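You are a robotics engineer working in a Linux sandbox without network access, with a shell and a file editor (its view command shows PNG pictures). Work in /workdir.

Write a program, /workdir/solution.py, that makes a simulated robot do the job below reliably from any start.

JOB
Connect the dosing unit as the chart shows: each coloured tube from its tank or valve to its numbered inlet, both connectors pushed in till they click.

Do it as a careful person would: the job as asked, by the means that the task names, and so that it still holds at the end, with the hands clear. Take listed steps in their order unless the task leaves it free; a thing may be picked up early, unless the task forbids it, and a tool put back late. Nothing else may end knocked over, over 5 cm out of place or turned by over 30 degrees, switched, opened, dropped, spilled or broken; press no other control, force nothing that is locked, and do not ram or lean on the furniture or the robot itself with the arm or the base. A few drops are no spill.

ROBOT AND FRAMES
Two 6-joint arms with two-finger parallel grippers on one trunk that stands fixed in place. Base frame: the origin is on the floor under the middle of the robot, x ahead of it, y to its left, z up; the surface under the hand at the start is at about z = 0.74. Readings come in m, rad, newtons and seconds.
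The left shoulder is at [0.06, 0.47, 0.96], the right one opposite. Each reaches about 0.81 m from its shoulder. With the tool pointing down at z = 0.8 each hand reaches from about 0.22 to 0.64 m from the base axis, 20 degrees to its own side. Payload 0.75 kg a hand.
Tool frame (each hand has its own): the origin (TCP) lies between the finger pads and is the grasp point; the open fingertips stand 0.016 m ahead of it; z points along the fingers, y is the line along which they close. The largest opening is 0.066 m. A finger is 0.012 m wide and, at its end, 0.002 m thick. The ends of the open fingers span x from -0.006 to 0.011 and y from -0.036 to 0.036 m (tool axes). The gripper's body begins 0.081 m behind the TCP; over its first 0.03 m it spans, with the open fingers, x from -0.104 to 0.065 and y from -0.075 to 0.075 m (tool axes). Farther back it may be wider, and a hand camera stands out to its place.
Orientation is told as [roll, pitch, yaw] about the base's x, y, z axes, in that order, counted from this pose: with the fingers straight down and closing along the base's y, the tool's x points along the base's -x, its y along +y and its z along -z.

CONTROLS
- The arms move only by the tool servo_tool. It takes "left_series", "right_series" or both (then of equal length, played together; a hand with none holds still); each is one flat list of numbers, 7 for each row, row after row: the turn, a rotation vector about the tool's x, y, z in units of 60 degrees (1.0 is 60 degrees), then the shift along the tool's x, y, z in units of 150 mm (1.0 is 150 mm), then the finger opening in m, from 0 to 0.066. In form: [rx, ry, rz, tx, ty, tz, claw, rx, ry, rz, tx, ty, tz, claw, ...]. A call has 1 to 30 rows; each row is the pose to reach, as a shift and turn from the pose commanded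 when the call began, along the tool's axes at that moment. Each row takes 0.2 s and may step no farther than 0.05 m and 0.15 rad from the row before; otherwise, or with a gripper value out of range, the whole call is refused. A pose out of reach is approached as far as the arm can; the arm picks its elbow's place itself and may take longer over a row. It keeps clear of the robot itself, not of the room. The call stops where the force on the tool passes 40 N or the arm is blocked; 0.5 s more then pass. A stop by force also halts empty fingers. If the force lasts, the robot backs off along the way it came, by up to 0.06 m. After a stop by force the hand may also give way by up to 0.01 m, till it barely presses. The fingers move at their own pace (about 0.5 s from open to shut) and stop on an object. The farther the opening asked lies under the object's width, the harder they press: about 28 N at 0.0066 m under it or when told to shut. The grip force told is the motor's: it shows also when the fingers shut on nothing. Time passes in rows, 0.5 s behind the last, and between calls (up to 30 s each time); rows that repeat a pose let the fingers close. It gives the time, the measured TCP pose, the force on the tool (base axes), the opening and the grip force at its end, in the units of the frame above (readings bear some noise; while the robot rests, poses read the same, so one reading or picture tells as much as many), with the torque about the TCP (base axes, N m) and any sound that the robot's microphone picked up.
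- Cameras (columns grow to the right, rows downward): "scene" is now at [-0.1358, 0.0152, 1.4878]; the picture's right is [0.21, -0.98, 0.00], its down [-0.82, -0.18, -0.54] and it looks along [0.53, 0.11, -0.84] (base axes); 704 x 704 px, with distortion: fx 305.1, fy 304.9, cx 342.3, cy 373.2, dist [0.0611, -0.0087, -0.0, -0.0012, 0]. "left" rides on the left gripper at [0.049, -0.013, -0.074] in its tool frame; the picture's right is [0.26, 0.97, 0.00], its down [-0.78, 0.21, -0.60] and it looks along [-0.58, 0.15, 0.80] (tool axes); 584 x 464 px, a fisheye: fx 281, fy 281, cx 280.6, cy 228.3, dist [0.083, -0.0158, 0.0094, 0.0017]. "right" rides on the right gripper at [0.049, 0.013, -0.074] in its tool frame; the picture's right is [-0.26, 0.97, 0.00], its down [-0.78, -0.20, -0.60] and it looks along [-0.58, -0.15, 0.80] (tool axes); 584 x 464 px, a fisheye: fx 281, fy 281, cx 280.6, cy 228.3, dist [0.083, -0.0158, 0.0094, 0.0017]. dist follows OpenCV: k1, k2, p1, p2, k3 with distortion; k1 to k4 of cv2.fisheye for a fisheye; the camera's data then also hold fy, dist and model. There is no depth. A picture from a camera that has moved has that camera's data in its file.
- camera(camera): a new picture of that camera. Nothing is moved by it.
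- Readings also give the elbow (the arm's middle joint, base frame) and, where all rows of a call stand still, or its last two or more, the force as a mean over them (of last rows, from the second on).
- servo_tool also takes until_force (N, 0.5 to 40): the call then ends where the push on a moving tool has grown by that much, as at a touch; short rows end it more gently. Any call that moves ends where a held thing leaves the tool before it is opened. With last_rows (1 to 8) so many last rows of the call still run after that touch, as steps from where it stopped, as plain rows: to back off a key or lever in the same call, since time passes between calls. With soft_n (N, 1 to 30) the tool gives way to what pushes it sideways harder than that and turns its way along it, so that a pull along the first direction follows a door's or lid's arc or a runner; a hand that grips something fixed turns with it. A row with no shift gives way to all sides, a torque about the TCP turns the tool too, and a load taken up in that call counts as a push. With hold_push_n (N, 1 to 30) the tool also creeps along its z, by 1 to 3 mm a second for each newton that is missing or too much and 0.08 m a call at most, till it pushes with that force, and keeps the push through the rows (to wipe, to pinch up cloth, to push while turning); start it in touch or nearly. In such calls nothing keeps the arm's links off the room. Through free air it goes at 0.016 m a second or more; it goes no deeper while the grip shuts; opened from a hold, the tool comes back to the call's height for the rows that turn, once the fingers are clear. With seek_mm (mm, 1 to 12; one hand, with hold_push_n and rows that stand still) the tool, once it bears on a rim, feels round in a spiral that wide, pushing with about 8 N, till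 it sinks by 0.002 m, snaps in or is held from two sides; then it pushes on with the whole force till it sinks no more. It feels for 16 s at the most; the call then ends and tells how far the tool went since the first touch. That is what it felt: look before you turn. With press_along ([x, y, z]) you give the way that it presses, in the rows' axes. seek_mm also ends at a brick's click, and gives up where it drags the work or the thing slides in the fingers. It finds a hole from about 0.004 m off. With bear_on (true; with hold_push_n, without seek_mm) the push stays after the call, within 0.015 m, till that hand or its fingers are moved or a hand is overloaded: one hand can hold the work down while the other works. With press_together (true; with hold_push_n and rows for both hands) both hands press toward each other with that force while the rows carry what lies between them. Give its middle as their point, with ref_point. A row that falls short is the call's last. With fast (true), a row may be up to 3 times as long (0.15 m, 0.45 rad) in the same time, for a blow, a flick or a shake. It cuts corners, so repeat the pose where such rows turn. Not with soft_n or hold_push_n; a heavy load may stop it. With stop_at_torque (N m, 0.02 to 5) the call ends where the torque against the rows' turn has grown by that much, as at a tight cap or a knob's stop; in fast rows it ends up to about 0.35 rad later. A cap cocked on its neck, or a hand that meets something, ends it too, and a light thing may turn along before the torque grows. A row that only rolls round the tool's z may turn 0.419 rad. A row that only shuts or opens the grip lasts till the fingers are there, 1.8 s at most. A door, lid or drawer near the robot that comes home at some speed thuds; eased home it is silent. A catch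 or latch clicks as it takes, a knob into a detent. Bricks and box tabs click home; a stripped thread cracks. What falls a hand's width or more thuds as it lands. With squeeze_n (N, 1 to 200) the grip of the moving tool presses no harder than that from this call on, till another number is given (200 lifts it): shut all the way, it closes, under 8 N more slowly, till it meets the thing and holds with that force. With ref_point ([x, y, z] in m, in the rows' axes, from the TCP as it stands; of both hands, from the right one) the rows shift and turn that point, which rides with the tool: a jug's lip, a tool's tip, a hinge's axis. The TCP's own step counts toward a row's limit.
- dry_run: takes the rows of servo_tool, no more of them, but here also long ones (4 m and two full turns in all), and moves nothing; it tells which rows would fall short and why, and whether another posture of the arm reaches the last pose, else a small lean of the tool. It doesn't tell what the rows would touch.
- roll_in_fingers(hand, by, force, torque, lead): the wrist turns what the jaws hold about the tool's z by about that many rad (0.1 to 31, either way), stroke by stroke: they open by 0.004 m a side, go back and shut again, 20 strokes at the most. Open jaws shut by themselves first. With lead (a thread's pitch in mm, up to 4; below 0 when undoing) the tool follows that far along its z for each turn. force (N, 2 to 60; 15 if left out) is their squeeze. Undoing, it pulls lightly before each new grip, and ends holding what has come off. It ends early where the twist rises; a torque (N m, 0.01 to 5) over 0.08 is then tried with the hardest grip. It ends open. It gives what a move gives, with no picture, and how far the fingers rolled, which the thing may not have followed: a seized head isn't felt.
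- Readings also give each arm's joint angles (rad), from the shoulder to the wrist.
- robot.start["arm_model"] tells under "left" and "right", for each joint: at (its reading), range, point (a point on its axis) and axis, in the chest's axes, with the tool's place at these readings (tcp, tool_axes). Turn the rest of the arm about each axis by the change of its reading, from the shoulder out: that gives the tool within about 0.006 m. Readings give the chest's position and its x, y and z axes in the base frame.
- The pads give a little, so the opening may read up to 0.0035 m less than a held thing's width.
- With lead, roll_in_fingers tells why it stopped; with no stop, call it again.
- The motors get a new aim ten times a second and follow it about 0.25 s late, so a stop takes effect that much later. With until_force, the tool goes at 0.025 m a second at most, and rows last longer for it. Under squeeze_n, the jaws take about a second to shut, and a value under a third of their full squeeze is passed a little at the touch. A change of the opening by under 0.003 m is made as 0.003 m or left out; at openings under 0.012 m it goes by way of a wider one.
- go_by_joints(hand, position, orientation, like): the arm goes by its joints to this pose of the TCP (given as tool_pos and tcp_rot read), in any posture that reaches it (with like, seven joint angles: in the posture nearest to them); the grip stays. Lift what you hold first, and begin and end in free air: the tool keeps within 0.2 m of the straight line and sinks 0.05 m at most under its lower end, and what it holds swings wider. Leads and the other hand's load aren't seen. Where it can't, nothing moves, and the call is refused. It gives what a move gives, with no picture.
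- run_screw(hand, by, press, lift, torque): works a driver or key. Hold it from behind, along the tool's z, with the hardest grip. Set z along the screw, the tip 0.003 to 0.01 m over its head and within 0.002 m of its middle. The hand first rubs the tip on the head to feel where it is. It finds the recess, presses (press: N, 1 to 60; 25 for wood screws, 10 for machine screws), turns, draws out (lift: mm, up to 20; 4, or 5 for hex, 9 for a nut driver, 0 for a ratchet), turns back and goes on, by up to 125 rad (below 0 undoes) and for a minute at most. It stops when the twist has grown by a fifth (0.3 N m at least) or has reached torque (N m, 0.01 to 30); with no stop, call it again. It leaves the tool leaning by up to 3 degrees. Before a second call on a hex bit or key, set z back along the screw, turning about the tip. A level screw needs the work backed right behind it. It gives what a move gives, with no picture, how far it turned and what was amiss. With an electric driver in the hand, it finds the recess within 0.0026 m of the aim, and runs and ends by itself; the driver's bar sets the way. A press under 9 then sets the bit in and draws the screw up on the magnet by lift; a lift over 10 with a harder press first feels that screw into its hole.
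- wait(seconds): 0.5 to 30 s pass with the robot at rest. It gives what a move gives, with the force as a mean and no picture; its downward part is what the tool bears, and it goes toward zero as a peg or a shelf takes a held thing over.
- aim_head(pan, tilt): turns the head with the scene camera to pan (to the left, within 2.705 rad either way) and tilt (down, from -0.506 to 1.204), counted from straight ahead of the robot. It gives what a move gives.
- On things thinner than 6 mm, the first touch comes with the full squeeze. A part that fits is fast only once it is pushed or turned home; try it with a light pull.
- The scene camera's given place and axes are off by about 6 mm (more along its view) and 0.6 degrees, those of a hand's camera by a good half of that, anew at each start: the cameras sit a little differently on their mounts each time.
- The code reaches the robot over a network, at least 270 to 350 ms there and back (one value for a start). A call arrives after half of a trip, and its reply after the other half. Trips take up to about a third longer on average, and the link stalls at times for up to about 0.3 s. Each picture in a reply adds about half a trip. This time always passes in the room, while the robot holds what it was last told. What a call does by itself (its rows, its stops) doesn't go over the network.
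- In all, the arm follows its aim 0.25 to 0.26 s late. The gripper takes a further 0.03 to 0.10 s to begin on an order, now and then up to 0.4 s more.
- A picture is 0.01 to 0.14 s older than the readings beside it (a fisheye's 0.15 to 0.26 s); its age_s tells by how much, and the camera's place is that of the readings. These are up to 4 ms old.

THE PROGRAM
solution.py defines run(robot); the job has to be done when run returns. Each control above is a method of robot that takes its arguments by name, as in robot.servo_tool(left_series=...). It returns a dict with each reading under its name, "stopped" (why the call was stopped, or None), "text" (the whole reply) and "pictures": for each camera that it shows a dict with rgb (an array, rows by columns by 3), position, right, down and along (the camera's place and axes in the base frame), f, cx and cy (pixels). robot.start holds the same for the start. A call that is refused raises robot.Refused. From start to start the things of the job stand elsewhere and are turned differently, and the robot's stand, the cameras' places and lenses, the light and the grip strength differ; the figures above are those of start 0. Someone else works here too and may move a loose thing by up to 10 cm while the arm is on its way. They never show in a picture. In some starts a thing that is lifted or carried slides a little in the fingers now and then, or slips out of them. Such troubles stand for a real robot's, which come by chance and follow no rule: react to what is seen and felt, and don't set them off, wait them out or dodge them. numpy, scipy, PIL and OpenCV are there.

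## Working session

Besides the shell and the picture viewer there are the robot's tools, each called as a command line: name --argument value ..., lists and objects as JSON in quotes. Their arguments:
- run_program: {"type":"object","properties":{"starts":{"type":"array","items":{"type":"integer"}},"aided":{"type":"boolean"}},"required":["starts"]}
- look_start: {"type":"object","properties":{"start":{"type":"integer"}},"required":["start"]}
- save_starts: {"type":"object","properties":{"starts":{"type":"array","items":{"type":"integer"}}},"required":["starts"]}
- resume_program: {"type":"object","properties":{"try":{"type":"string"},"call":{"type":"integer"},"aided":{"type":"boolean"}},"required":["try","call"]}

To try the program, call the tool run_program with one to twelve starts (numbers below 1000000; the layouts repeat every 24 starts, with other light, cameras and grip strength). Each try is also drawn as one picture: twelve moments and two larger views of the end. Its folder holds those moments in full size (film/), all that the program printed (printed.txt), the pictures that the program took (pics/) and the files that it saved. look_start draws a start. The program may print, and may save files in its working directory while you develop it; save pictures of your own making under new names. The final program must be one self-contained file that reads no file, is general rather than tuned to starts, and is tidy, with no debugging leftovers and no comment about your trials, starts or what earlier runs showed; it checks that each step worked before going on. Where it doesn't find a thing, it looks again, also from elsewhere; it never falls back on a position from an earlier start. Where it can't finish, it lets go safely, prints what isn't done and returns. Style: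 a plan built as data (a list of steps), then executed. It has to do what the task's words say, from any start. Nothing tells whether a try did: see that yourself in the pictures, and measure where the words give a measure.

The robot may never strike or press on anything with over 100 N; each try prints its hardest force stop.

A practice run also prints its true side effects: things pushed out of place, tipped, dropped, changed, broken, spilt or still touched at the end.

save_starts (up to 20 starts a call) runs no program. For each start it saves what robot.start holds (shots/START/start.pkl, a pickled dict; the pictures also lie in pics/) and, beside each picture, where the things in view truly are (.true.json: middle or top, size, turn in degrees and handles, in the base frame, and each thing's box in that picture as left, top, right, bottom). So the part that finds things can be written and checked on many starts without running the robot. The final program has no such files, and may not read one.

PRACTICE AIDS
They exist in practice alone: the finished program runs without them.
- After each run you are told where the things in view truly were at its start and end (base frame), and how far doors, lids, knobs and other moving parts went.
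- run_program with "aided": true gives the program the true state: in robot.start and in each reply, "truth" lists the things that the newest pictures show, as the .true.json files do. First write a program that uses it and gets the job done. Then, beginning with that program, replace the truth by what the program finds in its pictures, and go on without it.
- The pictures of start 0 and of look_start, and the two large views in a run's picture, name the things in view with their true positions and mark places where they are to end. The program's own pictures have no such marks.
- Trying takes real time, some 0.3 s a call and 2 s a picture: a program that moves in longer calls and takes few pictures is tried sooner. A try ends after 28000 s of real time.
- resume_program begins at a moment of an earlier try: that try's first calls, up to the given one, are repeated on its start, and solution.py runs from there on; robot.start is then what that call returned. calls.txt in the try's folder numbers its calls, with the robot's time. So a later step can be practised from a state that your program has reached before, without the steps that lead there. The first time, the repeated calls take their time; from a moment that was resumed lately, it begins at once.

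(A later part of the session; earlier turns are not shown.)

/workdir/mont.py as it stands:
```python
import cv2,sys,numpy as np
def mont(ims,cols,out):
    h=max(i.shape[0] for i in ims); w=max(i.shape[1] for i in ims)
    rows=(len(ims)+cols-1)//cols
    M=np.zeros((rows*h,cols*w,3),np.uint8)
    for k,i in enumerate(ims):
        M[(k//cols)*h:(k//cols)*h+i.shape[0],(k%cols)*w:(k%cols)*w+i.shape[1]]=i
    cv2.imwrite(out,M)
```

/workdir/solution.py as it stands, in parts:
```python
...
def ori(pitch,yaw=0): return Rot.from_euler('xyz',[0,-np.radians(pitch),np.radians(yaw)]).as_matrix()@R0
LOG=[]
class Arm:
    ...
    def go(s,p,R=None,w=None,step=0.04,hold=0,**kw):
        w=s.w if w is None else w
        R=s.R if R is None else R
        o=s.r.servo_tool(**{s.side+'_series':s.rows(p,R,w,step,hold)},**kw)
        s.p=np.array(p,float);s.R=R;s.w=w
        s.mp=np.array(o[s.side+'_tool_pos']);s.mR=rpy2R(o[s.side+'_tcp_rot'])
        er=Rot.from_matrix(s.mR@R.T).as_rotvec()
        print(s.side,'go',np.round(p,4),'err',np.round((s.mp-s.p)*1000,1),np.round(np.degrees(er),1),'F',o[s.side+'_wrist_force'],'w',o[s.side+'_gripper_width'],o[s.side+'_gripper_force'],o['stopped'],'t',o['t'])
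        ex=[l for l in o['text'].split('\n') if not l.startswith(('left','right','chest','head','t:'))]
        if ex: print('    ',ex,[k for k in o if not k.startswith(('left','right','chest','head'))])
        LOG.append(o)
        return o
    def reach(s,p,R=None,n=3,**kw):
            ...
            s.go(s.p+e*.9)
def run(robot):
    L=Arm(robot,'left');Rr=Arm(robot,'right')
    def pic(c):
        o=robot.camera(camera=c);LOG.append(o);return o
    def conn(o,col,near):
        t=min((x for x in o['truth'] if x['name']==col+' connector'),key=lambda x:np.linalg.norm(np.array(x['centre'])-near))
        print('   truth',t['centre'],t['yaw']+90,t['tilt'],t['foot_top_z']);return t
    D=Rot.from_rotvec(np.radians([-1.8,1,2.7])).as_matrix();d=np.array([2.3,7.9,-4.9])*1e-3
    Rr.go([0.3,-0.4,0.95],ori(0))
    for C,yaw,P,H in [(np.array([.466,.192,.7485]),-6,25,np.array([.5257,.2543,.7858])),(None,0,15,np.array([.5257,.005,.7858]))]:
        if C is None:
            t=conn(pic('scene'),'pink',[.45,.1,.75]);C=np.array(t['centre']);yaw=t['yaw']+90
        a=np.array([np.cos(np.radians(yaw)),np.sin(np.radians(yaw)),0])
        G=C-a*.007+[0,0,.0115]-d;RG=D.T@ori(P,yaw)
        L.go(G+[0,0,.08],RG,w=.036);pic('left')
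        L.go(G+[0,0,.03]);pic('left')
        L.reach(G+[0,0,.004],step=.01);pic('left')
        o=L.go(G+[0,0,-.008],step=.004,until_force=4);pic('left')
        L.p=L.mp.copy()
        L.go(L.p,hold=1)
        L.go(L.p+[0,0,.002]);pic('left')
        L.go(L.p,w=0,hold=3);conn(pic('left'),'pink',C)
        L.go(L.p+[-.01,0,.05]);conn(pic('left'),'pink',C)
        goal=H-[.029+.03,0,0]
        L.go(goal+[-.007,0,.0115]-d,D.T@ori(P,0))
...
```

```bash
cd /workdir; grep -v '^left_\|^right_\|^chest\|^head' runs/004_start0/printed.txt | head -64 | cut -c1-330;  python3 -c "
from mont import *
import glob
f=sorted(glob.glob('runs/004_start0/pics/*_left.png'))[1:]
print(len(f))
ims=[cv2.rotate(cv2.imread(f[i]),cv2.ROTATE_180) for i in [0,3,5,6,9,14,15,16,17]]
mont(ims,3,'v/a.png')
"
```

```text
right go [ 0.3  -0.4   0.95] err [2.7 0.1 0.6] [0.3 0.5 0.2] F [3.3, 0.7, 0.3] w 0.066 0.1 None t 2.4
left go [0.4567 0.1848 0.8449] err [-0.2 -0.8  6.4] [-0.6 -0.2  0.5] F [1.1, 0.6, 1.0] w 0.036 0.1 None t 4.4
left go [0.4567 0.1848 0.7949] err [ 1.2 -0.8  6.9] [-0.6 -0.3  0.5] F [0.2, 0.5, 2.1] w 0.036 0.0 None t 6.2
left go [0.4567 0.1848 0.7689] err [ 0.4 -0.3  4.7] [-0.1 -0.  -0. ] F [-0.5, 0.8, 1.3] w 0.036 0.0 None t 8.2
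left go [0.4564 0.1851 0.7647] err [ 0.9 -0.3  4.4] [-0.2 -0.1  0.2] F [0.1, 1.1, 1.6] w 0.036 0.0 None t 9.3
left go [0.4567 0.1848 0.7569] err [-0.4  1.1  1.9] [0.2 0.1 0.1] F [-0.9, 0.8, 1.2] w 0.036 0.0 stopped in row 2 (left hand): the force on the tool changed by as much as was asked; the commanded pose now lies on the row's line, as far along as the tool got t 11.7
     ["stopped in row 2 (left hand): the force on the tool changed by as much as was asked; the commanded pose now lies on the row's line, as far along as the tool got"] ['stopped', 'text', 't', 'stopped in row 2 (left hand)', 'truth', 'pictures']
left go [0.4563 0.1859 0.7588] err [ 0.  -0.1  0. ] [0.1 0.1 0.1] F [-1.1, 1.9, 1.3] w 0.036 0.1 None t 13.6
left go [0.4563 0.1859 0.7608] err [-0.2 -0.2 -2. ] [0.  0.2 0.2] F [-0.5, 1.2, 0.6] w 0.036 0.1 None t 14.7
left go [0.4563 0.1859 0.7608] err [-0.3 -0.3 -1.7] [0.2 0.2 0.2] F [0.2, 0.1, -0.5] w 0.0156 28.5 None t 17.2
   truth [0.465, 0.189, 0.749] -4.0 91 [0.74, 0.758]
left go [0.4463 0.1859 0.8108] err [-0.6 -1.3 -6.6] [0.4 0.3 0.1] F [2.8, -2.6, -2.1] w 0.0156 28.6 None t 18.9
   truth [0.454, 0.188, 0.794] -4.0 91 [0.785, 0.803]
left go [0.4574 0.2464 0.8022] err [-4.  -3.2 -2.5] [0.4 0.8 0.4] F [4.2, -2.7, -2.2] w 0.0156 27.7 None t 20.8
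   truth [0.462, 0.247, 0.789] 2.0 90 [0.78, 0.798]
left go [0.4621 0.2537 0.799 ] err [-2.4 -4.4  1.6] [0.1 0.4 0.4] F [1.6, -1.2, -1.3] w 0.0156 27.7 None t 22.5
   truth [0.468, 0.253, 0.79] 2.0 91 [0.781, 0.799]
left go [0.4608 0.255  0.7948] err [-0.8 -5.5  4.7] [-0.1 -0.1  0. ] F [0.7, -0.8, 0.1] w 0.0156 28.4 None t 24.4
   truth [0.469, 0.253, 0.789] 1.0 91 [0.78, 0.799]
left go [0.4585 0.2563 0.7916] err [ 0.8 -4.9  6.4] [-0.2 -0.2 -0. ] F [-0.1, 0.0, 1.3] w 0.0156 28.3 None t 26.2
   truth [0.468, 0.255, 0.788] 1.0 92 [0.778, 0.797]
left go [0.4752 0.2556 0.7894] err [-1.9 -2.2  4.1] [-0.3 -0.1 -0.1] F [-2.7, 2.4, 1.5] w 0.0156 28.1 None t 28.0
   truth [0.482, 0.257, 0.783] 1.0 91 [0.774, 0.792]
left go [0.4779 0.2529 0.7922] err [-0.4 -2.1  3.6] [-0.2 -0.1  0. ] F [-3.6, 2.7, 0.6] w 0.0156 27.1 None t 29.8
   truth [0.486, 0.255, 0.786] 1.0 91 [0.776, 0.795]
left go [0.4836 0.2522 0.792 ] err [-1.3 -3.3  2.9] [-0.3 -0.1 -0.1] F [-3.6, 2.4, 0.9] w 0.0156 28.0 None t 31.5
   truth [0.491, 0.253, 0.785] 1.0 91 [0.775, 0.794]
left go [0.4843 0.2535 0.7928] err [-0.9 -2.9  1.8] [-0.2  0.1 -0. ] F [-1.5, 1.5, 1.3] w 0.0156 27.1 None t 33.3
   truth [0.492, 0.255, 0.784] 1.0 91 [0.775, 0.794]
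left go [0.4843 0.2535 0.7928] err [16.1 -3.4  1.3] [1.1 3.9 1.3] F [-5.0, 2.3, 6.5] w 0.0156 28.1 stopped in row 10 (left hand): it sank and bears again, or is held from two sides; the commanded pose is now the measured one t 43.1
     ['the left tool went since the first touch: [0.0056, -0.0006, -0.0015]', 'stopped in row 10 (left hand): it sank and bears again, or is held from two sides; the commanded pose is now the measured one'] ['stopped', 'text', 't', 'the left tool went since the first touch', 'stopped in row 10 (left hand)', 'truth', 'pictures']
t: 43.1
left joints allow a turn about the tool's z of: [3.84, -2.094]
the left tool went since the first touch: [0.0056, -0.0006, -0.0015]
stopped in row 10 (left hand): it sank and bears again, or is held from two sides; the commanded pose is now the measured one
   truth [0.507, 0.254, 0.784] 3.0 94 [0.774, 0.795]
left go [0.5004 0.2501 0.7941] err [-0.1  0.1  0.1] [1.1 3.9 1.3] F [-2.3, 1.5, 3.9] w 0.0156 27.5 None t 45.0
left go [0.5004 0.2501 0.7941] err [-0.1  0.   0.1] [1.1 3.9 1.4] F [-0.2, -0.5, 0.7] w 0.0276 0.1 None t 46.7
   truth [0.506, 0.254, 0.785] 2.0 92 [0.776, 0.795]
left go [0.4804 0.2501 0.8441] err [ 5.2 -0.8 -5.8] [1.2 4.  1.4] F [3.7, -1.5, -2.6] w 0.0276 0.1 None t 48.5
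   truth [0.506, 0.254, 0.785] 2.0 92 [0.776, 0.795]
left go [0.35 0.4  0.9 ] err [ 9.3 -7.3  8.4] [0.9 3.3 0.9] F [3.3, -1.1, -1.7] w 0.0276 0.1 None t 51.1
   truth [0.46, 0.12, 0.748] -16.0 90 [0.74, 0.757]
left go [0.451  0.114  0.8444] err [ 3.4 -2.3 -1. ] [1.2 3.8 1.4] F [-3.0, 2.7, -0.2] w 0.0356 0.2 None t 54.0
left go [0.451  0.114  0.7944] err [ 4.6 -2.7  5.5] [1.1 3.4 1.4] F [0.8, -0.1, 1.3] w 0.0356 0.0 None t 55.9
left go [0.451  0.114  0.7684] err [ 3.  -1.3  4. ] [1.1 3.4 1.4] F [0.7, -0.8, 1.2] w 0.0356 0.1 None t 58.0
left go [0.4482 0.1152 0.7648] err [ 4.1 -0.7  3.8] [1.1 3.4 1.4] F [0.3, -1.6, 1.6] w 0.0356 0.0 None t 59.1
left go [0.447  0.1148 0.7646] err [3.7 0.5 2.5] [1.3 3.7 1.4] F [0.5, -1.4, 0.4] w 0.0356 0.0 None t 60.2
left go [0.4473 0.1137 0.7658] err [1.8 1.  0.8] [1.3 3.7 1.3] F [-1.9, 2.4, 0.3] w 0.0356 0.0 None t 61.2
left go [0.451  0.114  0.7564] err [-1.4  0.1  4. ] [1.4 3.8 1.3] F [-2.5, 2.0, 2.8] w 0.0356 0.1 None t 63.2
left go [0.4496 0.1141 0.7604] err [ 0.1 -0.2 -1. ] [1.4 3.9 1.3] F [-3.2, 2.1, 2.1] w 0.0356 0.0 None t 65.0
left go [0.4496 0.1141 0.7624] err [ 0.3 -0.3 -2.9] [1.4 3.9 1.3] F [-2.7, 3.0, 1.0] w 0.0356 0.0 None t 66.0
left go [0.4496 0.1141 0.7624] err [ 1.3  0.1 -2.6] [1.5 3.6 1.1] F [-1.5, 1.5, 1.1] w 0.0156 27.6 None t 68.5
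   truth [0.46, 0.114, 0.749] -13.0 91 [0.74, 0.758]
left go [0.4396 0.1141 0.8124] err [  6.4   1.7 -13.3] [1.9 3.9 1.5] F [4.2, -4.4, -1.9] w 0.0156 28.0 None t 70.2
   truth [0.454, 0.116, 0.788] -13.0 90 [0.78, 0.797]
left go [ 0.4574 -0.0029  0.8022] err [ 6.3  0.5 -6.6] [1.4 3.6 0.6] F [-0.3, 1.5, 2.0] w 0.0156 27.8 None t 72.5
   truth [0.472, -0.001, 0.784] 1.0 91 [0.776, 0.793]
left go [0.4521 0.0031 0.804 ] err [  4.1   3.6 -23.8] [2.7 4.7 1. ] F [7.1, -9.3, -2.6] w 0.0156 28.2 None t 74.3
   truth [0.464, 0.009, 0.769] 2.0 90 [0.76, 0.778]
left go [ 0.4548 -0.0009  0.8208] err [ 9.2  0.4 -6.9] [1.5 3.6 1. ] F [-6.2, 6.7, -0.5] w 0.0156 28.0 None t 76.1
   truth [0.472, 0.001, 0.803] 2.0 91 [0.794, 0.812]
left go [0.4495 0.0031 0.8036] err [  6.5   4.3 -21.3] [2.7 4.7 1.2] F [6.6, -9.0, -2.9] w 0.0156 28.0 None t 77.8
   truth [0.464, 0.01, 0.771] 2.0 90 [0.762, 0.78]
36
```

View /workdir/v/a.png

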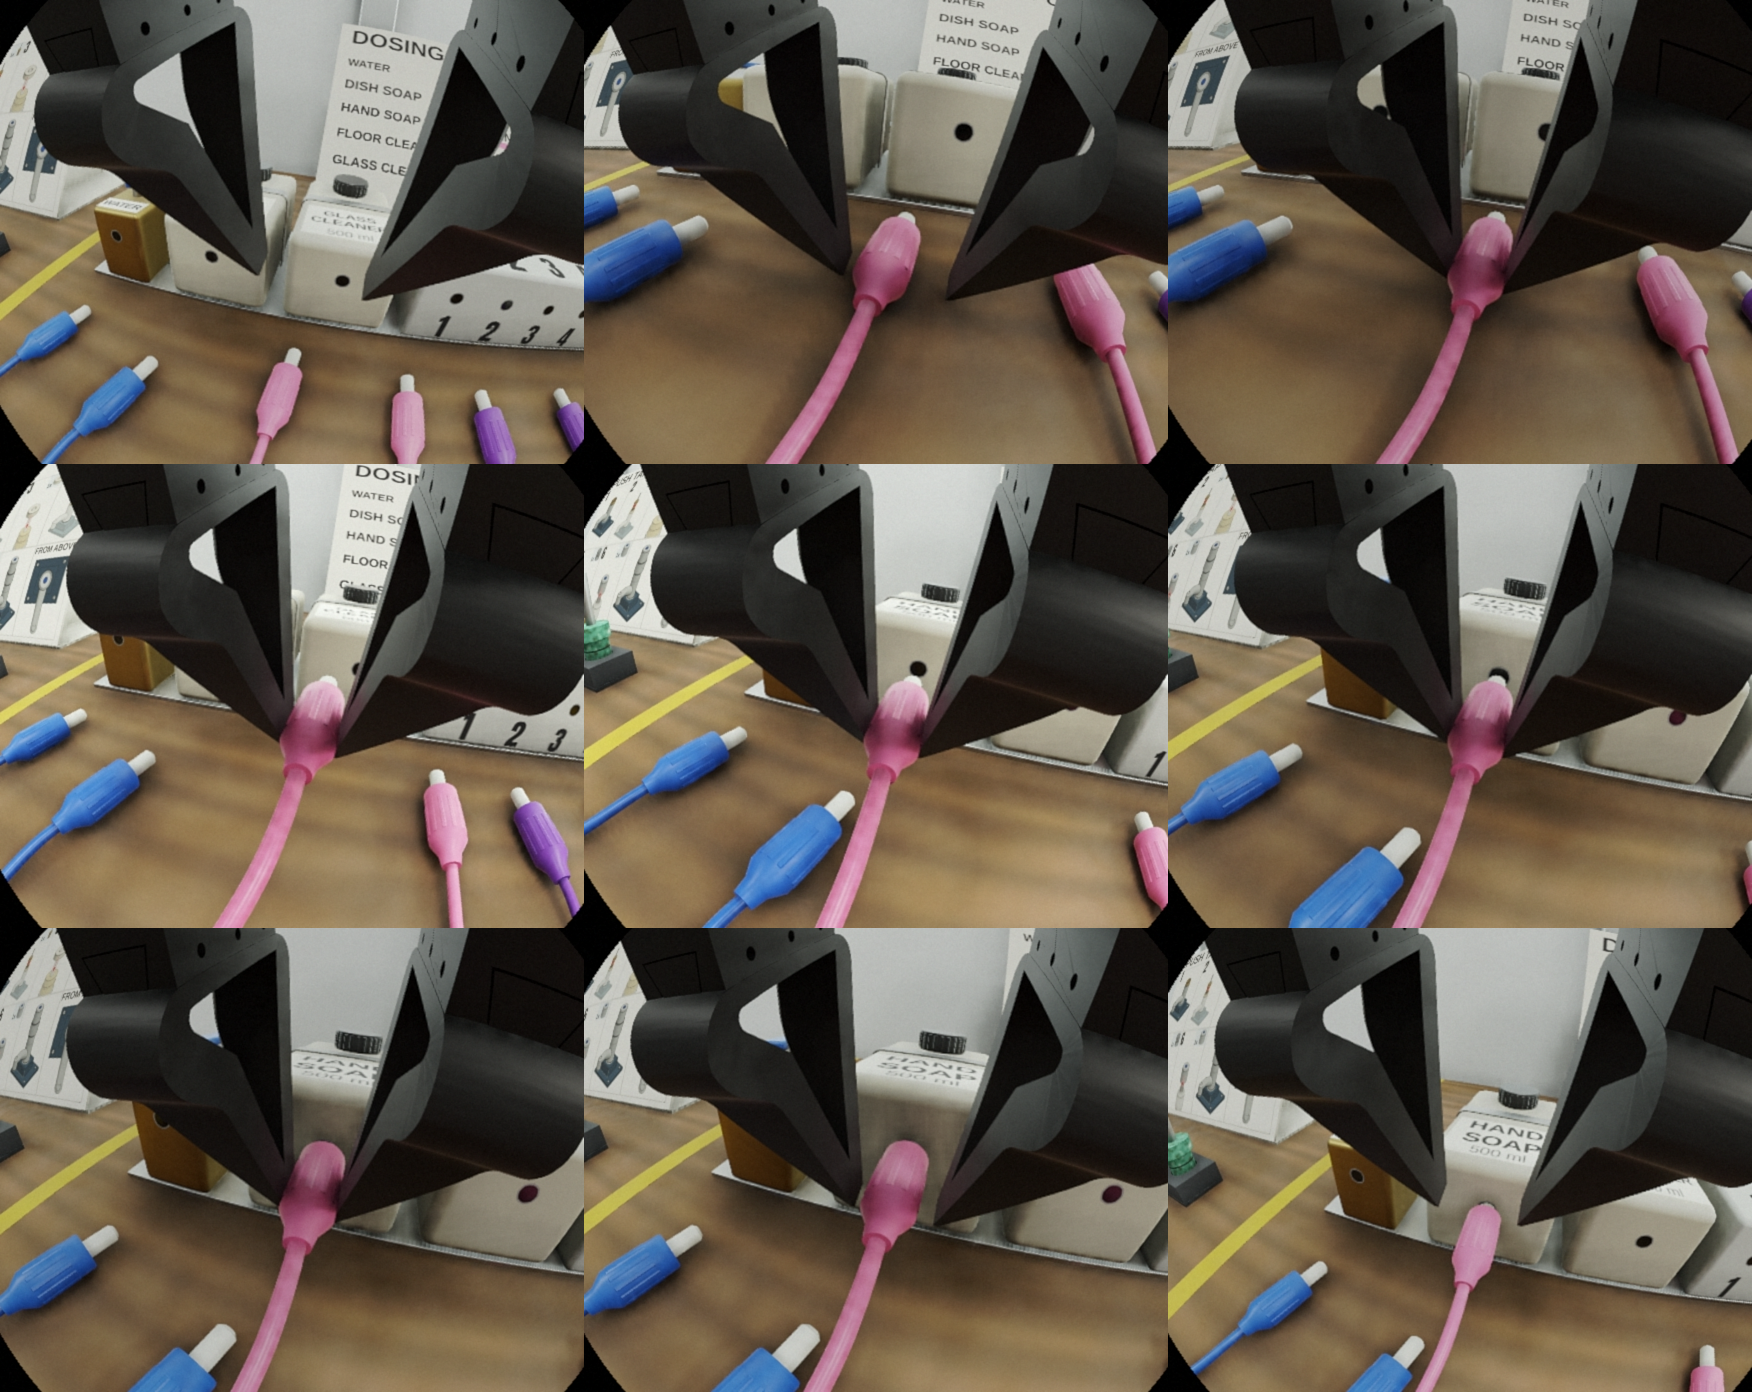

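```bash
cd /workdir
cp solution.py exp1.py
python3 - <<'E'
s=open('exp1.py').read()
s=s[:s.index('def run(robot)')].replace("LOG.append(o)\n        return o","o['cmd']=(s.side,s.p.copy(),s.R.copy());LOG.append(o)\n        return o").replace("        print(s.side,'go'","        if 0:print(s.side,'go'")
s+='''
def run(robot):
    rng=np.random.default_rng(1);LOG.append(robot.start)
    L=Arm(robot,'left');Rr=Arm(robot,'right')
    Rr.go([0.3,-0.4,0.95],ori(0));L.go([0.3,0.4,0.95],ori(0))
    for A,sg in((L,1),(Rr,-1)):
        for c in ([.43,.28*sg,.83],[.43,.05*sg,.83]):
            p=np.array(c);r=np.zeros(3)
            A.go(p,ori(25))
            for i in range(22):
                sc=[1,.3][i%2]
                p=np.clip(p+rng.normal(size=3)*.012*sc,np.array(c)-.025,np.array(c)+.025);r=np.clip(r+rng.normal(size=3)*.05*sc,-.1,.1)
                A.go(p,Rot.from_rotvec(r).as_matrix()@ori(25),step=[.04,.006][i%4==0],hold=[0,0,3][i%3])
                if i%7==0: A.go(p,hold=5)
        A.go([.3,.4*sg,.95],ori(0))
    pickle.dump(LOG,open('log.pkl','wb'))
'''
open('solution.py','w').write(s)
E
```

```text
(no output)
```

run_program --starts '[0,2]'

```text
start 0: the program ran to its end; ended at 172 s after 112 calls; force stops 0; side effects: none; picture: runs/005_start0/film.png
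truly, at the start (base frame, m): green tube middle [0.308, -0.241, 0.743]; green connector middle [0.439, -0.217, 0.748], turned -95.0 degrees; green connector middle [0.432, -0.289, 0.748], turned -95.0 degrees; pink tube middle [0.335, 0.169, 0.743]; pink connector middle [0.466, 0.192, 0.748], turned -96.0 degrees; pink connector middle [0.459, 0.121, 0.748], turned -96.0 degrees; blue tube middle [0.322, 0.347, 0.743]; blue connector middle [0.455, 0.346, 0.748], turned -106.0 degrees; blue connector middle [0.435, 0.277, 0.748], turned -106.0 degrees; yellow tube middle [0.337, -0.13, 0.743]; yellow connector middle [0.465, -0.096, 0.748], turned -91.0 degrees; yellow connector middle [0.464, -0.168, 0.748], turned -91.0 degrees; purple tube middle [0.322, 0.029, 0.743]; purple connector middle [0.45, 0.067, 0.748], turned -89.0 degrees; purple connector middle [0.451, -0.005, 0.748], turned -89.0 degrees; return spring middle [0.386, 0.51, 0.751], turned -90.0 degrees
truly, at the end (base frame, m): green tube middle [0.308, -0.241, 0.743]; green connector middle [0.439, -0.217, 0.748], turned -95.0 degrees; green connector middle [0.432, -0.289, 0.748], turned -95.0 degrees; pink tube middle [0.335, 0.169, 0.743]; pink connector middle [0.466, 0.192, 0.748], turned -96.0 degrees; pink connector middle [0.459, 0.121, 0.748], turned -96.0 degrees; blue tube middle [0.322, 0.347, 0.743]; blue connector middle [0.455, 0.346, 0.748], turned -106.0 degrees; blue connector middle [0.435, 0.277, 0.748], turned -106.0 degrees; yellow tube middle [0.337, -0.13, 0.743]; yellow connector middle [0.465, -0.096, 0.748], turned -91.0 degrees; yellow connector middle [0.464, -0.168, 0.748], turned -91.0 degrees; purple tube middle [0.322, 0.029, 0.743]; purple connector middle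 [0.45, 0.067, 0.748], turned -89.0 degrees; purple connector middle [0.451, -0.005, 0.748], turned -89.0 degrees; cup peg middle [0.416, -0.431, 0.792], turned -90.0 degrees

start 2: the program ran to its end; ended at 167 s after 112 calls; force stops 0; side effects: none; picture: runs/005_start2/film.png
truly, at the start (base frame, m): green tube middle [0.328, -0.411, 0.743]; green connector middle [0.445, -0.348, 0.748], turned -77.0 degrees; green connector middle [0.461, -0.419, 0.748], turned -77.0 degrees; pink tube middle [0.329, 0.061, 0.746]; pink connector middle [0.459, 0.075, 0.748], turned -100.0 degrees; pink connector middle [0.453, 0.007, 0.748], turned -100.0 degrees; blue tube middle [0.317, 0.172, 0.745]; blue connector middle [0.421, 0.267, 0.748], turned -62.0 degrees; blue connector middle [0.438, 0.197, 0.748], turned -57.0 degrees; yellow tube middle [0.327, -0.227, 0.743]; yellow connector middle [0.457, -0.198, 0.748], turned -93.0 degrees; yellow connector middle [0.453, -0.27, 0.748], turned -93.0 degrees; purple tube middle [0.295, -0.061, 0.743]; purple connector middle [0.428, -0.052, 0.748], turned -102.0 degrees; purple connector middle [0.413, -0.122, 0.748], turned -102.0 degrees; corner post middle [0.486, -0.531, 0.809], turned -90.0 degrees
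truly, at the end (base frame, m): green tube middle [0.328, -0.411, 0.743]; green connector middle [0.445, -0.348, 0.748], turned -77.0 degrees; green connector middle [0.461, -0.419, 0.748], turned -77.0 degrees; pink tube middle [0.329, 0.061, 0.746]; pink connector middle [0.459, 0.075, 0.748], turned -100.0 degrees; pink connector middle [0.453, 0.007, 0.748], turned -100.0 degrees; blue tube middle [0.317, 0.172, 0.745]; blue connector middle [0.421, 0.267, 0.748], turned -62.0 degrees; blue connector middle [0.438, 0.197, 0.748], turned -57.0 degrees; yellow tube middle [0.327, -0.227, 0.743]; yellow connector middle [0.457, -0.198, 0.748], turned -93.0 degrees; yellow connector middle [0.453, -0.27, 0.748], turned -93.0 degrees; purple tube middle [0.295, -0.061, 0.743]; purple connector middle [0.428, -0.052, 0.748], turned -102.0 degrees; purple connector middle [0.413, -0.122, 0.748], turned -102.0 degrees; push cap middle [0.306, 0.43, 0.758], turned -90.0 degrees
```

```bash
cd /workdir; cp solution.py exp2.py; cat > kin0.py <<'E'
import numpy as np,pickle
from scipy.spatial.transform import Rotation as Rot
R0=np.diag([-1.,1,-1]);J6=[0,1,3,4,5,6]
def rpy2R(r): return Rot.from_euler('xyz',r).as_matrix()@R0
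class Kin:
    def __init__(s,start,side):
        m=start['arm_model'][side];c=np.array(start['chest position'])
        s.at=np.array(m['at'])[J6];s.pt=np.array(m['point'])[J6]+c;s.ax=np.array(m['axis'])[J6];s.ax/=np.linalg.norm(s.ax,axis=1)[:,None]
        s.tcp=np.array(m['tcp'])+c;s.R=Rot.from_matrix(np.array(m['tool_axes']).T).as_matrix();s.rng=np.array(m['range'])[J6]
    def fk(s,q):
        R=np.eye(3);t=np.zeros(3);A=[];P=[]
        for E,p,a in zip(Rot.from_rotvec(s.ax*(q-s.at)[:,None]).as_matrix(),s.pt,s.ax):
            A.append(R@a);P.append(R@p+t);t=t+R@(p-E@p);R=R@E
        p=R@s.tcp+t;A=np.array(A)
        return p,R@s.R,np.vstack([np.cross(A,p-np.array(P)).T,A.T])
    def ik(s,p,R,q):
        q=q.copy()
        for _ in range(30):
            a,B,J=s.fk(q);e=np.r_[p-a,Rot.from_matrix(R@B.T).as_rotvec()]
            if np.abs(e).max()<1e-6: break
            q+=np.linalg.solve(J.T@J+1e-6*np.eye(6),J.T@e)
        return q
E
cat > an.py <<'E'
from kin0 import *
np.set_printoptions(precision=1,suppress=True,linewidth=200)
for st in (0,2):
  L=pickle.load(open(f'runs/005_start{st}/log.pkl','rb'))
  for side in('left','right'):
    K=Kin(L[0],side);prev=None;E=[];D=[];T=[];FE=[]
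    for o in L[1:]:
        if o['cmd'][0]!=side: continue
        q=np.array(o[side+'_joint angles'])[J6];p,R,J=K.fk(q)
        FE.append(np.r_[p-o[side+'_tool_pos'],Rot.from_matrix(R@rpy2R(o[side+'_tcp_rot']).T).as_rotvec()])
        q=K.ik(np.array(o[side+'_tool_pos']),rpy2R(o[side+'_tcp_rot']),q)
        qc=K.ik(o['cmd'][1],o['cmd'][2],q)
        tau=J.T@np.r_[o[side+'_wrist_force'],o[side+'_moment']]
        if prev is not None: E.append(qc-q);D.append(q-prev);T.append(tau)
        prev=q
    E=np.array(E)*1e3;D=np.array(D)*1e3;T=np.array(T);FE=np.array(FE)*1e3
    print(st,side,'fk err',FE.mean(0),FE.std(0))
    for j in range(6):
        pos=D[:,j]>4;neg=D[:,j]<-4;k=np.polyfit(E[:,j]/1e3,T[:,j],1)
        print('  j',j,'pos %.1f %.1f neg %.1f %.1f'%(E[pos,j].mean(),E[pos,j].std(),E[neg,j].mean(),E[neg,j].std()),'range %.1f %.1f'%(E[:,j].min(),E[:,j].max()),'k %.1f %.2f res %.2f'%(k[0],k[1],np.std(T[:,j]-np.polyval(k,E[:,j]/1e3))))
    if st==0 and side=='left':
        for e,d in list(zip(E,D))[26:54]: print(e,d)
E
python3 an.py
```

```text
0 left fk err [ 0.1  0.1 -0.1  0.1  0.1  0.1] [0.3 0.3 0.4 0.9 0.9 1.1]
  j 0 pos 1.2 2.9 neg -2.3 3.5 range -7.1 6.7 k -13.7 0.01 res 0.27
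  j 1 pos 8.0 5.1 neg -18.4 8.0 range -27.8 21.5 k -9.0 -0.02 res 0.45
  j 2 pos 9.5 5.5 neg -5.4 7.8 range -29.5 26.3 k -77.1 0.11 res 0.67
  j 3 pos -0.5 6.9 neg -8.0 8.7 range -32.4 9.6 k -0.8 -0.02 res 0.10
  j 4 pos -0.7 5.6 neg -8.6 4.9 range -19.2 11.4 k 31.3 0.04 res 0.55
  j 5 pos 4.1 7.7 neg -0.9 7.4 range -16.9 22.8 k 0.2 0.01 res 0.03
[-0.8 -6.1  6.1 -9.2 -7.5  9.5] [ 0.2 -0.2  1.4 -0.8 -1.1  1.1]
[ -5.8  21.5 -29.5   0.7   7.9  -0.3] [ 433.1  277.9 -612.2 -124.1  404.4  475.5]
[ -7.1 -21.8   8.3   1.5 -14.2  -8.3] [ -3.3  -1.7  62.  -16.2 -88.8   7.3]
[ -7.  -20.9   8.    1.2 -14.8  -7.8] [-0.1 -1.   0.3  0.3  0.6 -0.6]
[ 2.5  5.4 -8.7 -4.7 -0.7 -3.7] [ -0.2  -0.2 -18.1  -1.9  15.7  -3.4]
[-0.2  9.7 -7.5 -5.2 -2.1  4.5] [  -6.8   25.4  -52.6   32.7   19.7 -101.4]
[ -1.9   4.6  -2.8   1.1 -10.7  -0.7] [  0.5  20.4 -17.6 -14.2   1.9  38.1]
[ 4.2  4.   9.4  2.  -7.8 -0.9] [  0.5  -0.8  24.   43.7 -20.  -23.2]
[ 0.2  2.8 -0.4  3.1 -2.3 -7.8] [  0.6   1.8  -9.6  37.9  32.  -28.6]
[ 1.3 -1.   9.5 -6.7 -5.7  9.2] [14.6  0.7 -0.3 -2.1  9.5 13.3]
[  2.2 -16.7  17.1   4.4 -12.6   4.1] [  0.7  -1.   28.8  -2.4 -15.3  31.6]
[  1.9 -16.3  16.4   4.6 -12.4   3.6] [ 0.3 -0.3  0.7 -0.2 -0.2  0.5]
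[ 2.6  3.7  0.1  2.  -4.4 -5.9] [  0.2  37.  -99.7   4.3 139.1 -92.9]
[ 1.1  0.7  8.2  0.7 -2.9  2. ] [  9.1  -0.6   0.9 -11.2  -0.3  25.2]
[ 2.3  1.5  1.   4.9 -7.6  3.5] [-12.9  48.  -93.9  54.7 -12.  -22.9]
[ 4.2  0.1  7.1 -2.8 -7.7  1.4] [  6.2   7.9 -38.6 -20.7  47.2  11.6]
[ 3.   5.8  7.5 -4.8 -2.3  3.8] [ 36.4   2.4  24.4 -82.4  -5.2  53.6]
[-2.6 -3.9  9.1  1.5 -8.2 -7.4] [  0.3   3.4  10.7  -3.5 -16.3  -5.6]
[  0.6  -5.5  14.1  -1.8 -10.7   3.4] [ 12.9  -0.    3.1 -23.   15.2  54.2]
[ 0.7 -5.4 12.9 -1.6 -8.8  4.8] [-0.1 -0.   1.2 -0.2 -1.9 -1.4]
[  2.5 -15.   26.3  -5.1 -19.2   6.6] [  4.7   1.4   8.1 -20.8  -8.3  33.6]
[  4.4 -27.8  11.2  -4.4  -7.1   1.5] [  9.3  -9.4  49.1 -27.4 -30.7 -11.4]
[  3.9 -19.7  16.2  -7.  -16.2  14.9] [  0.   -2.6   3.9 -14.9  -6.5   2.5]
[  2.9 -25.6  12.3   7.5 -12.    1.6] [-41.6 -16.9   9.6 134.1 -44.7 -88.5]
[  6.7 -25.7  14.7  -8.3 -15.    9.3] [ 0.7 -7.2 18.   2.8 -5.4  6.7]
[  4.7 -25.5  12.4  -8.  -11.5   6.8] [  7.8 -22.4  27.7 -46.4 -38.4  50.6]
[  3.  -18.1  15.9  -5.8 -14.9   6.5] [  8.3  -0.3   3.1 -44.6  -7.9  30.8]
[  2.8 -17.5  14.2  -4.7 -15.2   7. ] [ 0.2 -0.7  1.7 -1.   0.2 -0.6]
0 right fk err [ 0.   0.1  0.1  0.  -0.2  0.1] [0.3 0.3 0.3 0.9 0.9 1. ]
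  j 0 pos 1.6 2.6 neg -2.2 3.2 range -12.7 5.2 k -33.2 -0.06 res 0.32
  j 1 pos 5.8 7.1 neg -25.5 8.9 range -36.2 18.5 k -7.2 0.12 res 0.56
  j 2 pos 15.4 7.7 neg -3.7 7.9 range -20.7 29.3 k -88.6 0.57 res 0.83
  j 3 pos -9.1 9.5 neg -15.7 7.3 range -34.3 2.8 k -1.6 -0.01 res 0.10
  j 4 pos 0.6 6.2 neg -5.4 5.8 range -18.2 8.0 k 37.5 0.18 res 0.74
  j 5 pos 11.3 7.6 neg 6.2 8.5 range -9.3 25.2 k 0.9 -0.01 res 0.03
2 left fk err [-0.1  0.1 -0.1  0.1  0.1 -0.1] [0.3 0.3 0.3 0.9 0.8 1. ]
  j 0 pos 1.3 2.1 neg -4.4 1.7 range -7.6 4.2 k 11.6 0.05 res 0.30
  j 1 pos 9.0 3.4 neg -17.1 5.9 range -24.4 17.2 k -3.2 0.11 res 0.51
  j 2 pos 8.2 4.6 neg -8.0 4.3 range -15.3 18.4 k -121.4 -0.04 res 0.74
  j 3 pos -9.1 9.3 neg -11.6 10.8 range -36.7 4.9 k -1.4 -0.03 res 0.10
  j 4 pos 6.2 4.8 neg -2.7 6.0 range -12.7 14.3 k 24.3 -0.19 res 0.71
  j 5 pos 8.6 8.6 neg 3.8 8.8 range -8.0 28.1 k 0.7 -0.00 res 0.03
2 right fk err [ 0.1 -0.1 -0.  -0.1  0.2  0.1] [0.4 0.3 0.4 1.  1.1 1.1]
  j 0 pos 2.0 1.7 neg -2.5 2.4 range -9.2 5.4 k -32.0 0.05 res 0.31
  j 1 pos 7.1 3.9 neg -14.6 11.7 range -31.9 14.7 k -5.0 0.14 res 0.48
  j 2 pos 9.0 3.9 neg -7.4 4.8 range -19.0 15.8 k -115.4 0.18 res 0.59
  j 3 pos 8.0 5.9 neg -2.7 12.6 range -22.1 25.0 k 1.8 0.01 res 0.09
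  j 4 pos -0.0 4.4 neg -8.2 5.1 range -16.3 9.6 k 41.2 0.22 res 0.68
  j 5 pos 4.2 9.4 neg -4.0 7.0 range -21.9 19.9 k 1.6 -0.01 res 0.03
```

```bash
cd /workdir; cat > an2.py <<'E'
from kin0 import *
np.set_printoptions(precision=2,suppress=True,linewidth=200)
for st in (0,2):
  L=pickle.load(open(f'runs/005_start{st}/log.pkl','rb'))
  for side in('left','right'):
    K=Kin(L[0],side);E=[];Js=[];F=[]
    for o in L[3:]:
        if o['cmd'][0]!=side: continue
        q=np.array(o[side+'_joint angles'])[J6];p,R,J=K.fk(q)
        qc=K.ik(o['cmd'][1],o['cmd'][2],q)
        E.append(qc-q);Js.append(J);F.append(np.r_[o[side+'_wrist_force'],o[side+'_moment']])
    E=np.array(E);F=np.array(F);Js=np.array(Js)
    X=np.c_[E,np.ones(len(E))]
    for nm,T in (('full',np.einsum('nij,ni->nj',Js,F)),):
        c=np.linalg.lstsq(X,T,rcond=None)[0];print(st,side,nm);print(c.T,np.std(T-X@c,0))
E
python3 an2.py | head -30
```

```text
0 left full
[[-35.71  -8.24  11.03   1.86   2.83   6.21  -0.06]
 [-11.42 -33.89 -47.16 -13.8   -4.26  -7.23  -0.02]
 [ 53.84  41.18 -78.25   8.57 -49.87  -6.05   0.11]
 [  3.05   1.47  -6.87  -2.84  -2.54  -3.34   0.  ]
 [ 33.72  35.67 -30.89   5.4  -25.45  -4.54   0.1 ]
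 [  3.64  -0.88  -0.99  -3.05  -1.12  -3.04  -0.01]] [0.22 0.32 0.48 0.07 0.28 0.02]
0 right full
[[ -36.99    4.13   21.44    2.75    5.2     6.68   -0.15]
 [ -23.13  -49.94  -65.29   16.25    2.51   21.8     0.2 ]
 [  19.32  -11.41 -110.97   41.85  -16.14   39.77    0.74]
 [  -0.78   -2.45   -6.96    3.42    1.99    5.06    0.03]
 [  11.45   14.11  -46.02   19.71  -11.87   11.86    0.45]
 [   3.41    0.56    2.21   -2.61    0.53   -1.81   -0.02]] [0.27 0.37 0.78 0.09 0.44 0.03]
2 left full
[[  -5.85  -10.37   16.71   15.16   11.23   12.26    0.07]
 [ -29.28  -34.35  -66.21    3.87  -21.52   14.19    0.02]
 [ -32.38   40.73 -113.55   26.17  -51.74   31.27    0.14]
 [   0.03    1.96   -8.7     2.66   -2.63    2.9     0.02]
 [ -10.12   36.95  -49.01    3.89  -26.2     2.82    0.05]
 [   3.56   -0.49   -0.53   -1.72   -0.98   -0.92   -0.01]] [0.22 0.35 0.5  0.07 0.3  0.02]
2 right full
[[ -38.98  -13.45    4.87    5.52    4.21    3.97    0.01]
 [ -31.57  -40.77  -68.67  -19.13  -13.64   -7.71    0.09]
 [  40.84    9.64 -126.48   29.88  -53.9    15.19   -0.19]
 [   4.08   -1.82  -11.91   -2.06   -5.82   -3.09   -0.  ]
 [  11.17   22.55  -53.63   36.48  -23.82   35.99   -0.16]
 [   3.      1.45    1.73   -1.7     0.24   -0.81    0.  ]] [0.25 0.35 0.49 0.07 0.36 0.03]
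```

```bash
cd /workdir
python3 - <<'E'
s=open('exp2.py').read()
s=s[:s.index('def run(robot)')].replace("        if 0:print(s.side,'go'","        print(s.side,'go'")
k=open('kin0.py').read()
s+=k+'''
UP=np.array([2.5,8,9,4,4,3])*1e-3;DN=np.array([2.5,19,8,4,4,3])*1e-3
def run(robot):
    np.set_printoptions(precision=1,suppress=True,linewidth=200)
    LOG.append(robot.start)
    L=Arm(robot,'left');Rr=Arm(robot,'right');K=Kin(robot.start,'left')
    def pic(c):
        o=robot.camera(camera=c);LOG.append(o);return o
    def conn(o,col,near):
        t=min((x for x in o['truth'] if x['name']==col+' connector'),key=lambda x:np.linalg.norm(np.array(x['centre'])-near))
        print('   truth',t['centre'],t['yaw']+90,t['tilt']);return t
    def q(): return K.ik(L.mp,L.mR,K.at)
    def fine(p,R,**kw):
        qd=K.ik(p,R,q());dq=qd-q();qc=qd+np.where(dq>0,UP,-DN)*np.clip(np.abs(dq)/.002,0,1)
        a,B,_=K.fk(qc);L.go(a,B,**kw);print('      miss',(L.mp-p)*1e3,np.degrees(Rot.from_matrix(L.mR@R.T).as_rotvec()),(q()-qd)*1e3)
    D=Rot.from_rotvec(np.radians([-1.8,1,2.7])).as_matrix();d=np.array([2.3,7.9,-4.9])*1e-3
    Rr.go([0.3,-0.4,0.95],ori(0))
    for C,yaw,P,H in [(np.array([.466,.192,.7485]),-6,25,np.array([.5257,.2543,.7858])),(None,0,25,np.array([.5257,.047,.7858]))]:
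        if C is None:
            t=conn(pic('scene'),'pink',[.45,.1,.75]);C=np.array(t['centre']);yaw=t['yaw']+90
        a=np.array([np.cos(np.radians(yaw)),np.sin(np.radians(yaw)),0])
        G=C-a*.007+[0,0.002,.007]-d;RG=D.T@ori(P,yaw)
        L.go(G+[0,0,.05],RG,w=.036)
        fine(G+[0,0,.015],RG);fine(G,RG,step=.005)
        L.go(L.p,w=0,hold=3)
        L.go(L.p+[-.01,0,.05])
        goal=H-[.029+.03,0,0];RI=D.T@ori(P,-1)
        L.go(goal+[-.007,0,.0115]-d,RI)
        for gap,n in [(.02,2),(.010,1),(.004,2)]:
            for i in range(n):
                t=conn(pic('left'),'pink',H)
                fine(L.mp+H-[.029+gap,0,0]-t['centre'],RI)
        t=conn(pic('left'),'pink',H)
        fine(L.mp+H-[.021,0,0]-t['centre'],RI,step=.003)
        conn(pic('left'),'pink',H)
        base=L.p.copy();u=D.T@[1,0,0]
        for dx in (.004,.008,.012,.016,.02,.025,.03,.036,.042,.05):
            o=L.go(base+u*dx,hold=2);J=K.fk(q())[2]
            print('      e',(K.ik(L.p,L.R,q())-q())*1e3,'tau',J.T@np.r_[o['left_wrist_force'],o['left_moment']],'M',np.array(o['left_moment'])*10)
            conn(pic('left'),'pink',H)
            if o['stopped'] or 'click' in o['text']: break
        L.go(L.mp,L.mR,hold=1)
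        L.go(L.p,w=.028,hold=2);conn(pic('left'),'pink',H)
        L.go(L.p+[-.02,0,.05]);conn(pic('left'),'pink',H)
        L.go([0.35,0.4,0.9],ori(10))
    pickle.dump(LOG,open('log.pkl','wb'))
'''
open('solution.py','w').write(s)
E
```

```text
(no output)
```

run_program --starts '[0]' --aided true

```text
start 0: the program ran to its end; ended at 98 s after 90 calls; force stops 1, the hardest at 40 N; side effects: none; picture: runs/006_start0/film.png
truly, at the start (base frame, m): green tube middle [0.308, -0.241, 0.743]; green connector middle [0.439, -0.217, 0.748], turned -95.0 degrees; green connector middle [0.432, -0.289, 0.748], turned -95.0 degrees; pink tube middle [0.335, 0.169, 0.743]; pink connector middle [0.466, 0.192, 0.748], turned -96.0 degrees; pink connector middle [0.459, 0.121, 0.748], turned -96.0 degrees; blue tube middle [0.322, 0.347, 0.743]; blue connector middle [0.455, 0.346, 0.748], turned -106.0 degrees; blue connector middle [0.435, 0.277, 0.748], turned -106.0 degrees; yellow tube middle [0.337, -0.13, 0.743]; yellow connector middle [0.465, -0.096, 0.748], turned -91.0 degrees; yellow connector middle [0.464, -0.168, 0.748], turned -91.0 degrees; purple tube middle [0.322, 0.029, 0.743]; purple connector middle [0.45, 0.067, 0.748], turned -89.0 degrees; purple connector middle [0.451, -0.005, 0.748], turned -89.0 degrees; return spring middle [0.386, 0.51, 0.751], turned -90.0 degrees
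truly, at the end (base frame, m): green tube middle [0.308, -0.241, 0.743]; green connector middle [0.439, -0.217, 0.748], turned -95.0 degrees; green connector middle [0.432, -0.289, 0.748], turned -95.0 degrees; pink tube middle [0.369, 0.125, 0.745]; pink connector middle [0.485, 0.247, 0.748], turned -54.0 degrees; pink connector middle [0.487, 0.021, 0.748], turned -114.0 degrees; blue tube middle [0.322, 0.347, 0.743]; blue connector middle [0.455, 0.346, 0.748], turned -106.0 degrees; blue connector middle [0.435, 0.277, 0.748], turned -106.0 degrees; yellow tube middle [0.337, -0.13, 0.743]; yellow connector middle [0.465, -0.096, 0.748], turned -91.0 degrees; yellow connector middle [0.464, -0.168, 0.748], turned -91.0 degrees; purple tube middle [0.322, 0.029, 0.743]; purple connector middle [0.45, 0.067, 0.748], turned -89.0 degrees; purple connector middle [0.451, -0.005, 0.748], turned -89.0 degrees; cup peg middle [0.416, -0.431, 0.792], turned -90.0 degrees
s so far', 'truth', 'pictures']
      e [-42.   10.  -54.6 -39.4 -27.3 -15. ] tau [1.8 1.8 3.8 1.  2.3 0. ] M [-0.3 -0.1  0.2]
   truth [0.497, 0.041, 0.771] -7.0 93
left go [0.5 0.  0.8] err [-39.2  -7.6 -15. ] [ 1.5  4.2 -0.5] F [-13.0, 8.6, 2.3] w 0.0156 28.3 None t 83.3
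     ['stops so far: 1, the hardest at 40 N'] ['stopped', 'text', 't', 'stops so far', 'truth', 'pictures']
      e [-49.7  14.6 -62.4 -42.4 -26.2 -16.9] tau [2.  1.2 3.8 1.1 2.5 0.1] M [-0.6  0.2  0.4]
   truth [0.497, 0.039, 0.771] -4.0 93
left go [0.5 0.  0.8] err [-44.4 -10.8 -16.8] [ 1.6  4.4 -0.8] F [-14.7, 8.7, 1.0] w 0.0156 27.4 None t 85.4
     ['stops so far: 1, the hardest at 40 N'] ['stopped', 'text', 't', 'stops so far', 'truth', 'pictures']
      e [-58.7  16.4 -71.3 -42.7 -23.5 -21.8] tau [2.7 2.2 4.4 1.3 2.8 0.1] M [-0.5 -0.4  1.2]
   truth [0.497, 0.037, 0.77] 0.0 95
left go [0.5 0.  0.8] err [-49.5 -14.  -20.3] [ 1.6  4.7 -0.8] F [-16.6, 10.0, 1.3] w 0.0156 28.3 None t 87.4
     ['stops so far: 1, the hardest at 40 N'] ['stopped', 'text', 't', 'stops so far', 'truth', 'pictures']
      e [-67.6  12.8 -74.9 -43.2 -24.6 -32. ] tau [3.  2.5 5.  1.5 3.1 0.1] M [-0.5 -0.5  0.9]
   truth [0.497, 0.034, 0.768] 3.0 99
left go [0.5 0.  0.8] err [-55.8 -18.4 -23.9] [ 1.6  5.2 -0.9] F [-20.0, 10.7, -0.4] w 0.016 27.8 None t 89.4
     ['stops so far: 1, the hardest at 40 N'] ['stopped', 'text', 't', 'stops so far', 'truth', 'pictures']
      e [-78.    9.8 -78.6 -47.4 -26.4 -40.7] tau [4.2 4.1 6.2 2.  3.7 0.2] M [-0.4 -0.1  2. ]
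   truth [0.498, 0.031, 0.765] 8.0 104
left go [0.5 0.  0.8] err [-20.3   0.6 -12.8] [1.3 2.7 0.1] F [1.9, -2.9, 1.9] w 0.016 28.4 None t 91.3
     ['stops so far: 1, the hardest at 40 N'] ['stopped', 'text', 't', 'stops so far', 'truth', 'pictures']
left go [0.5 0.  0.8] err [-20.3   1.7 -13. ] [1.5 2.7 0.1] F [2.9, -3.8, 3.0] w 0.0276 0.0 None t 93.0
     ['stops so far: 1, the hardest at 40 N'] ['stopped', 'text', 't', 'stops so far', 'truth', 'pictures']
   truth [0.487, 0.021, 0.748] -24.0 90
left go [0.5 0.  0.8] err [-20.8   1.6 -21.3] [ 2.3  3.1 -0.1] F [4.6, -5.8, -2.1] w 0.028 0.2 None t 94.7
     ['stops so far: 1, the hardest at 40 N'] ['stopped', 'text', 't', 'stops so far', 'truth', 'pictures']
   truth [0.487, 0.021, 0.748] -24.0 90
left go [0.3 0.4 0.9] err [-15.5  -2.5   5.2] [0.7 2.7 0.2] F [2.4, -0.8, -0.5] w 0.028 0.1 None t 98.2
     ['stops so far: 1, the hardest at 40 N'] ['stopped', 'text', 't', 'stops so far', 'truth', 'pictures']
```

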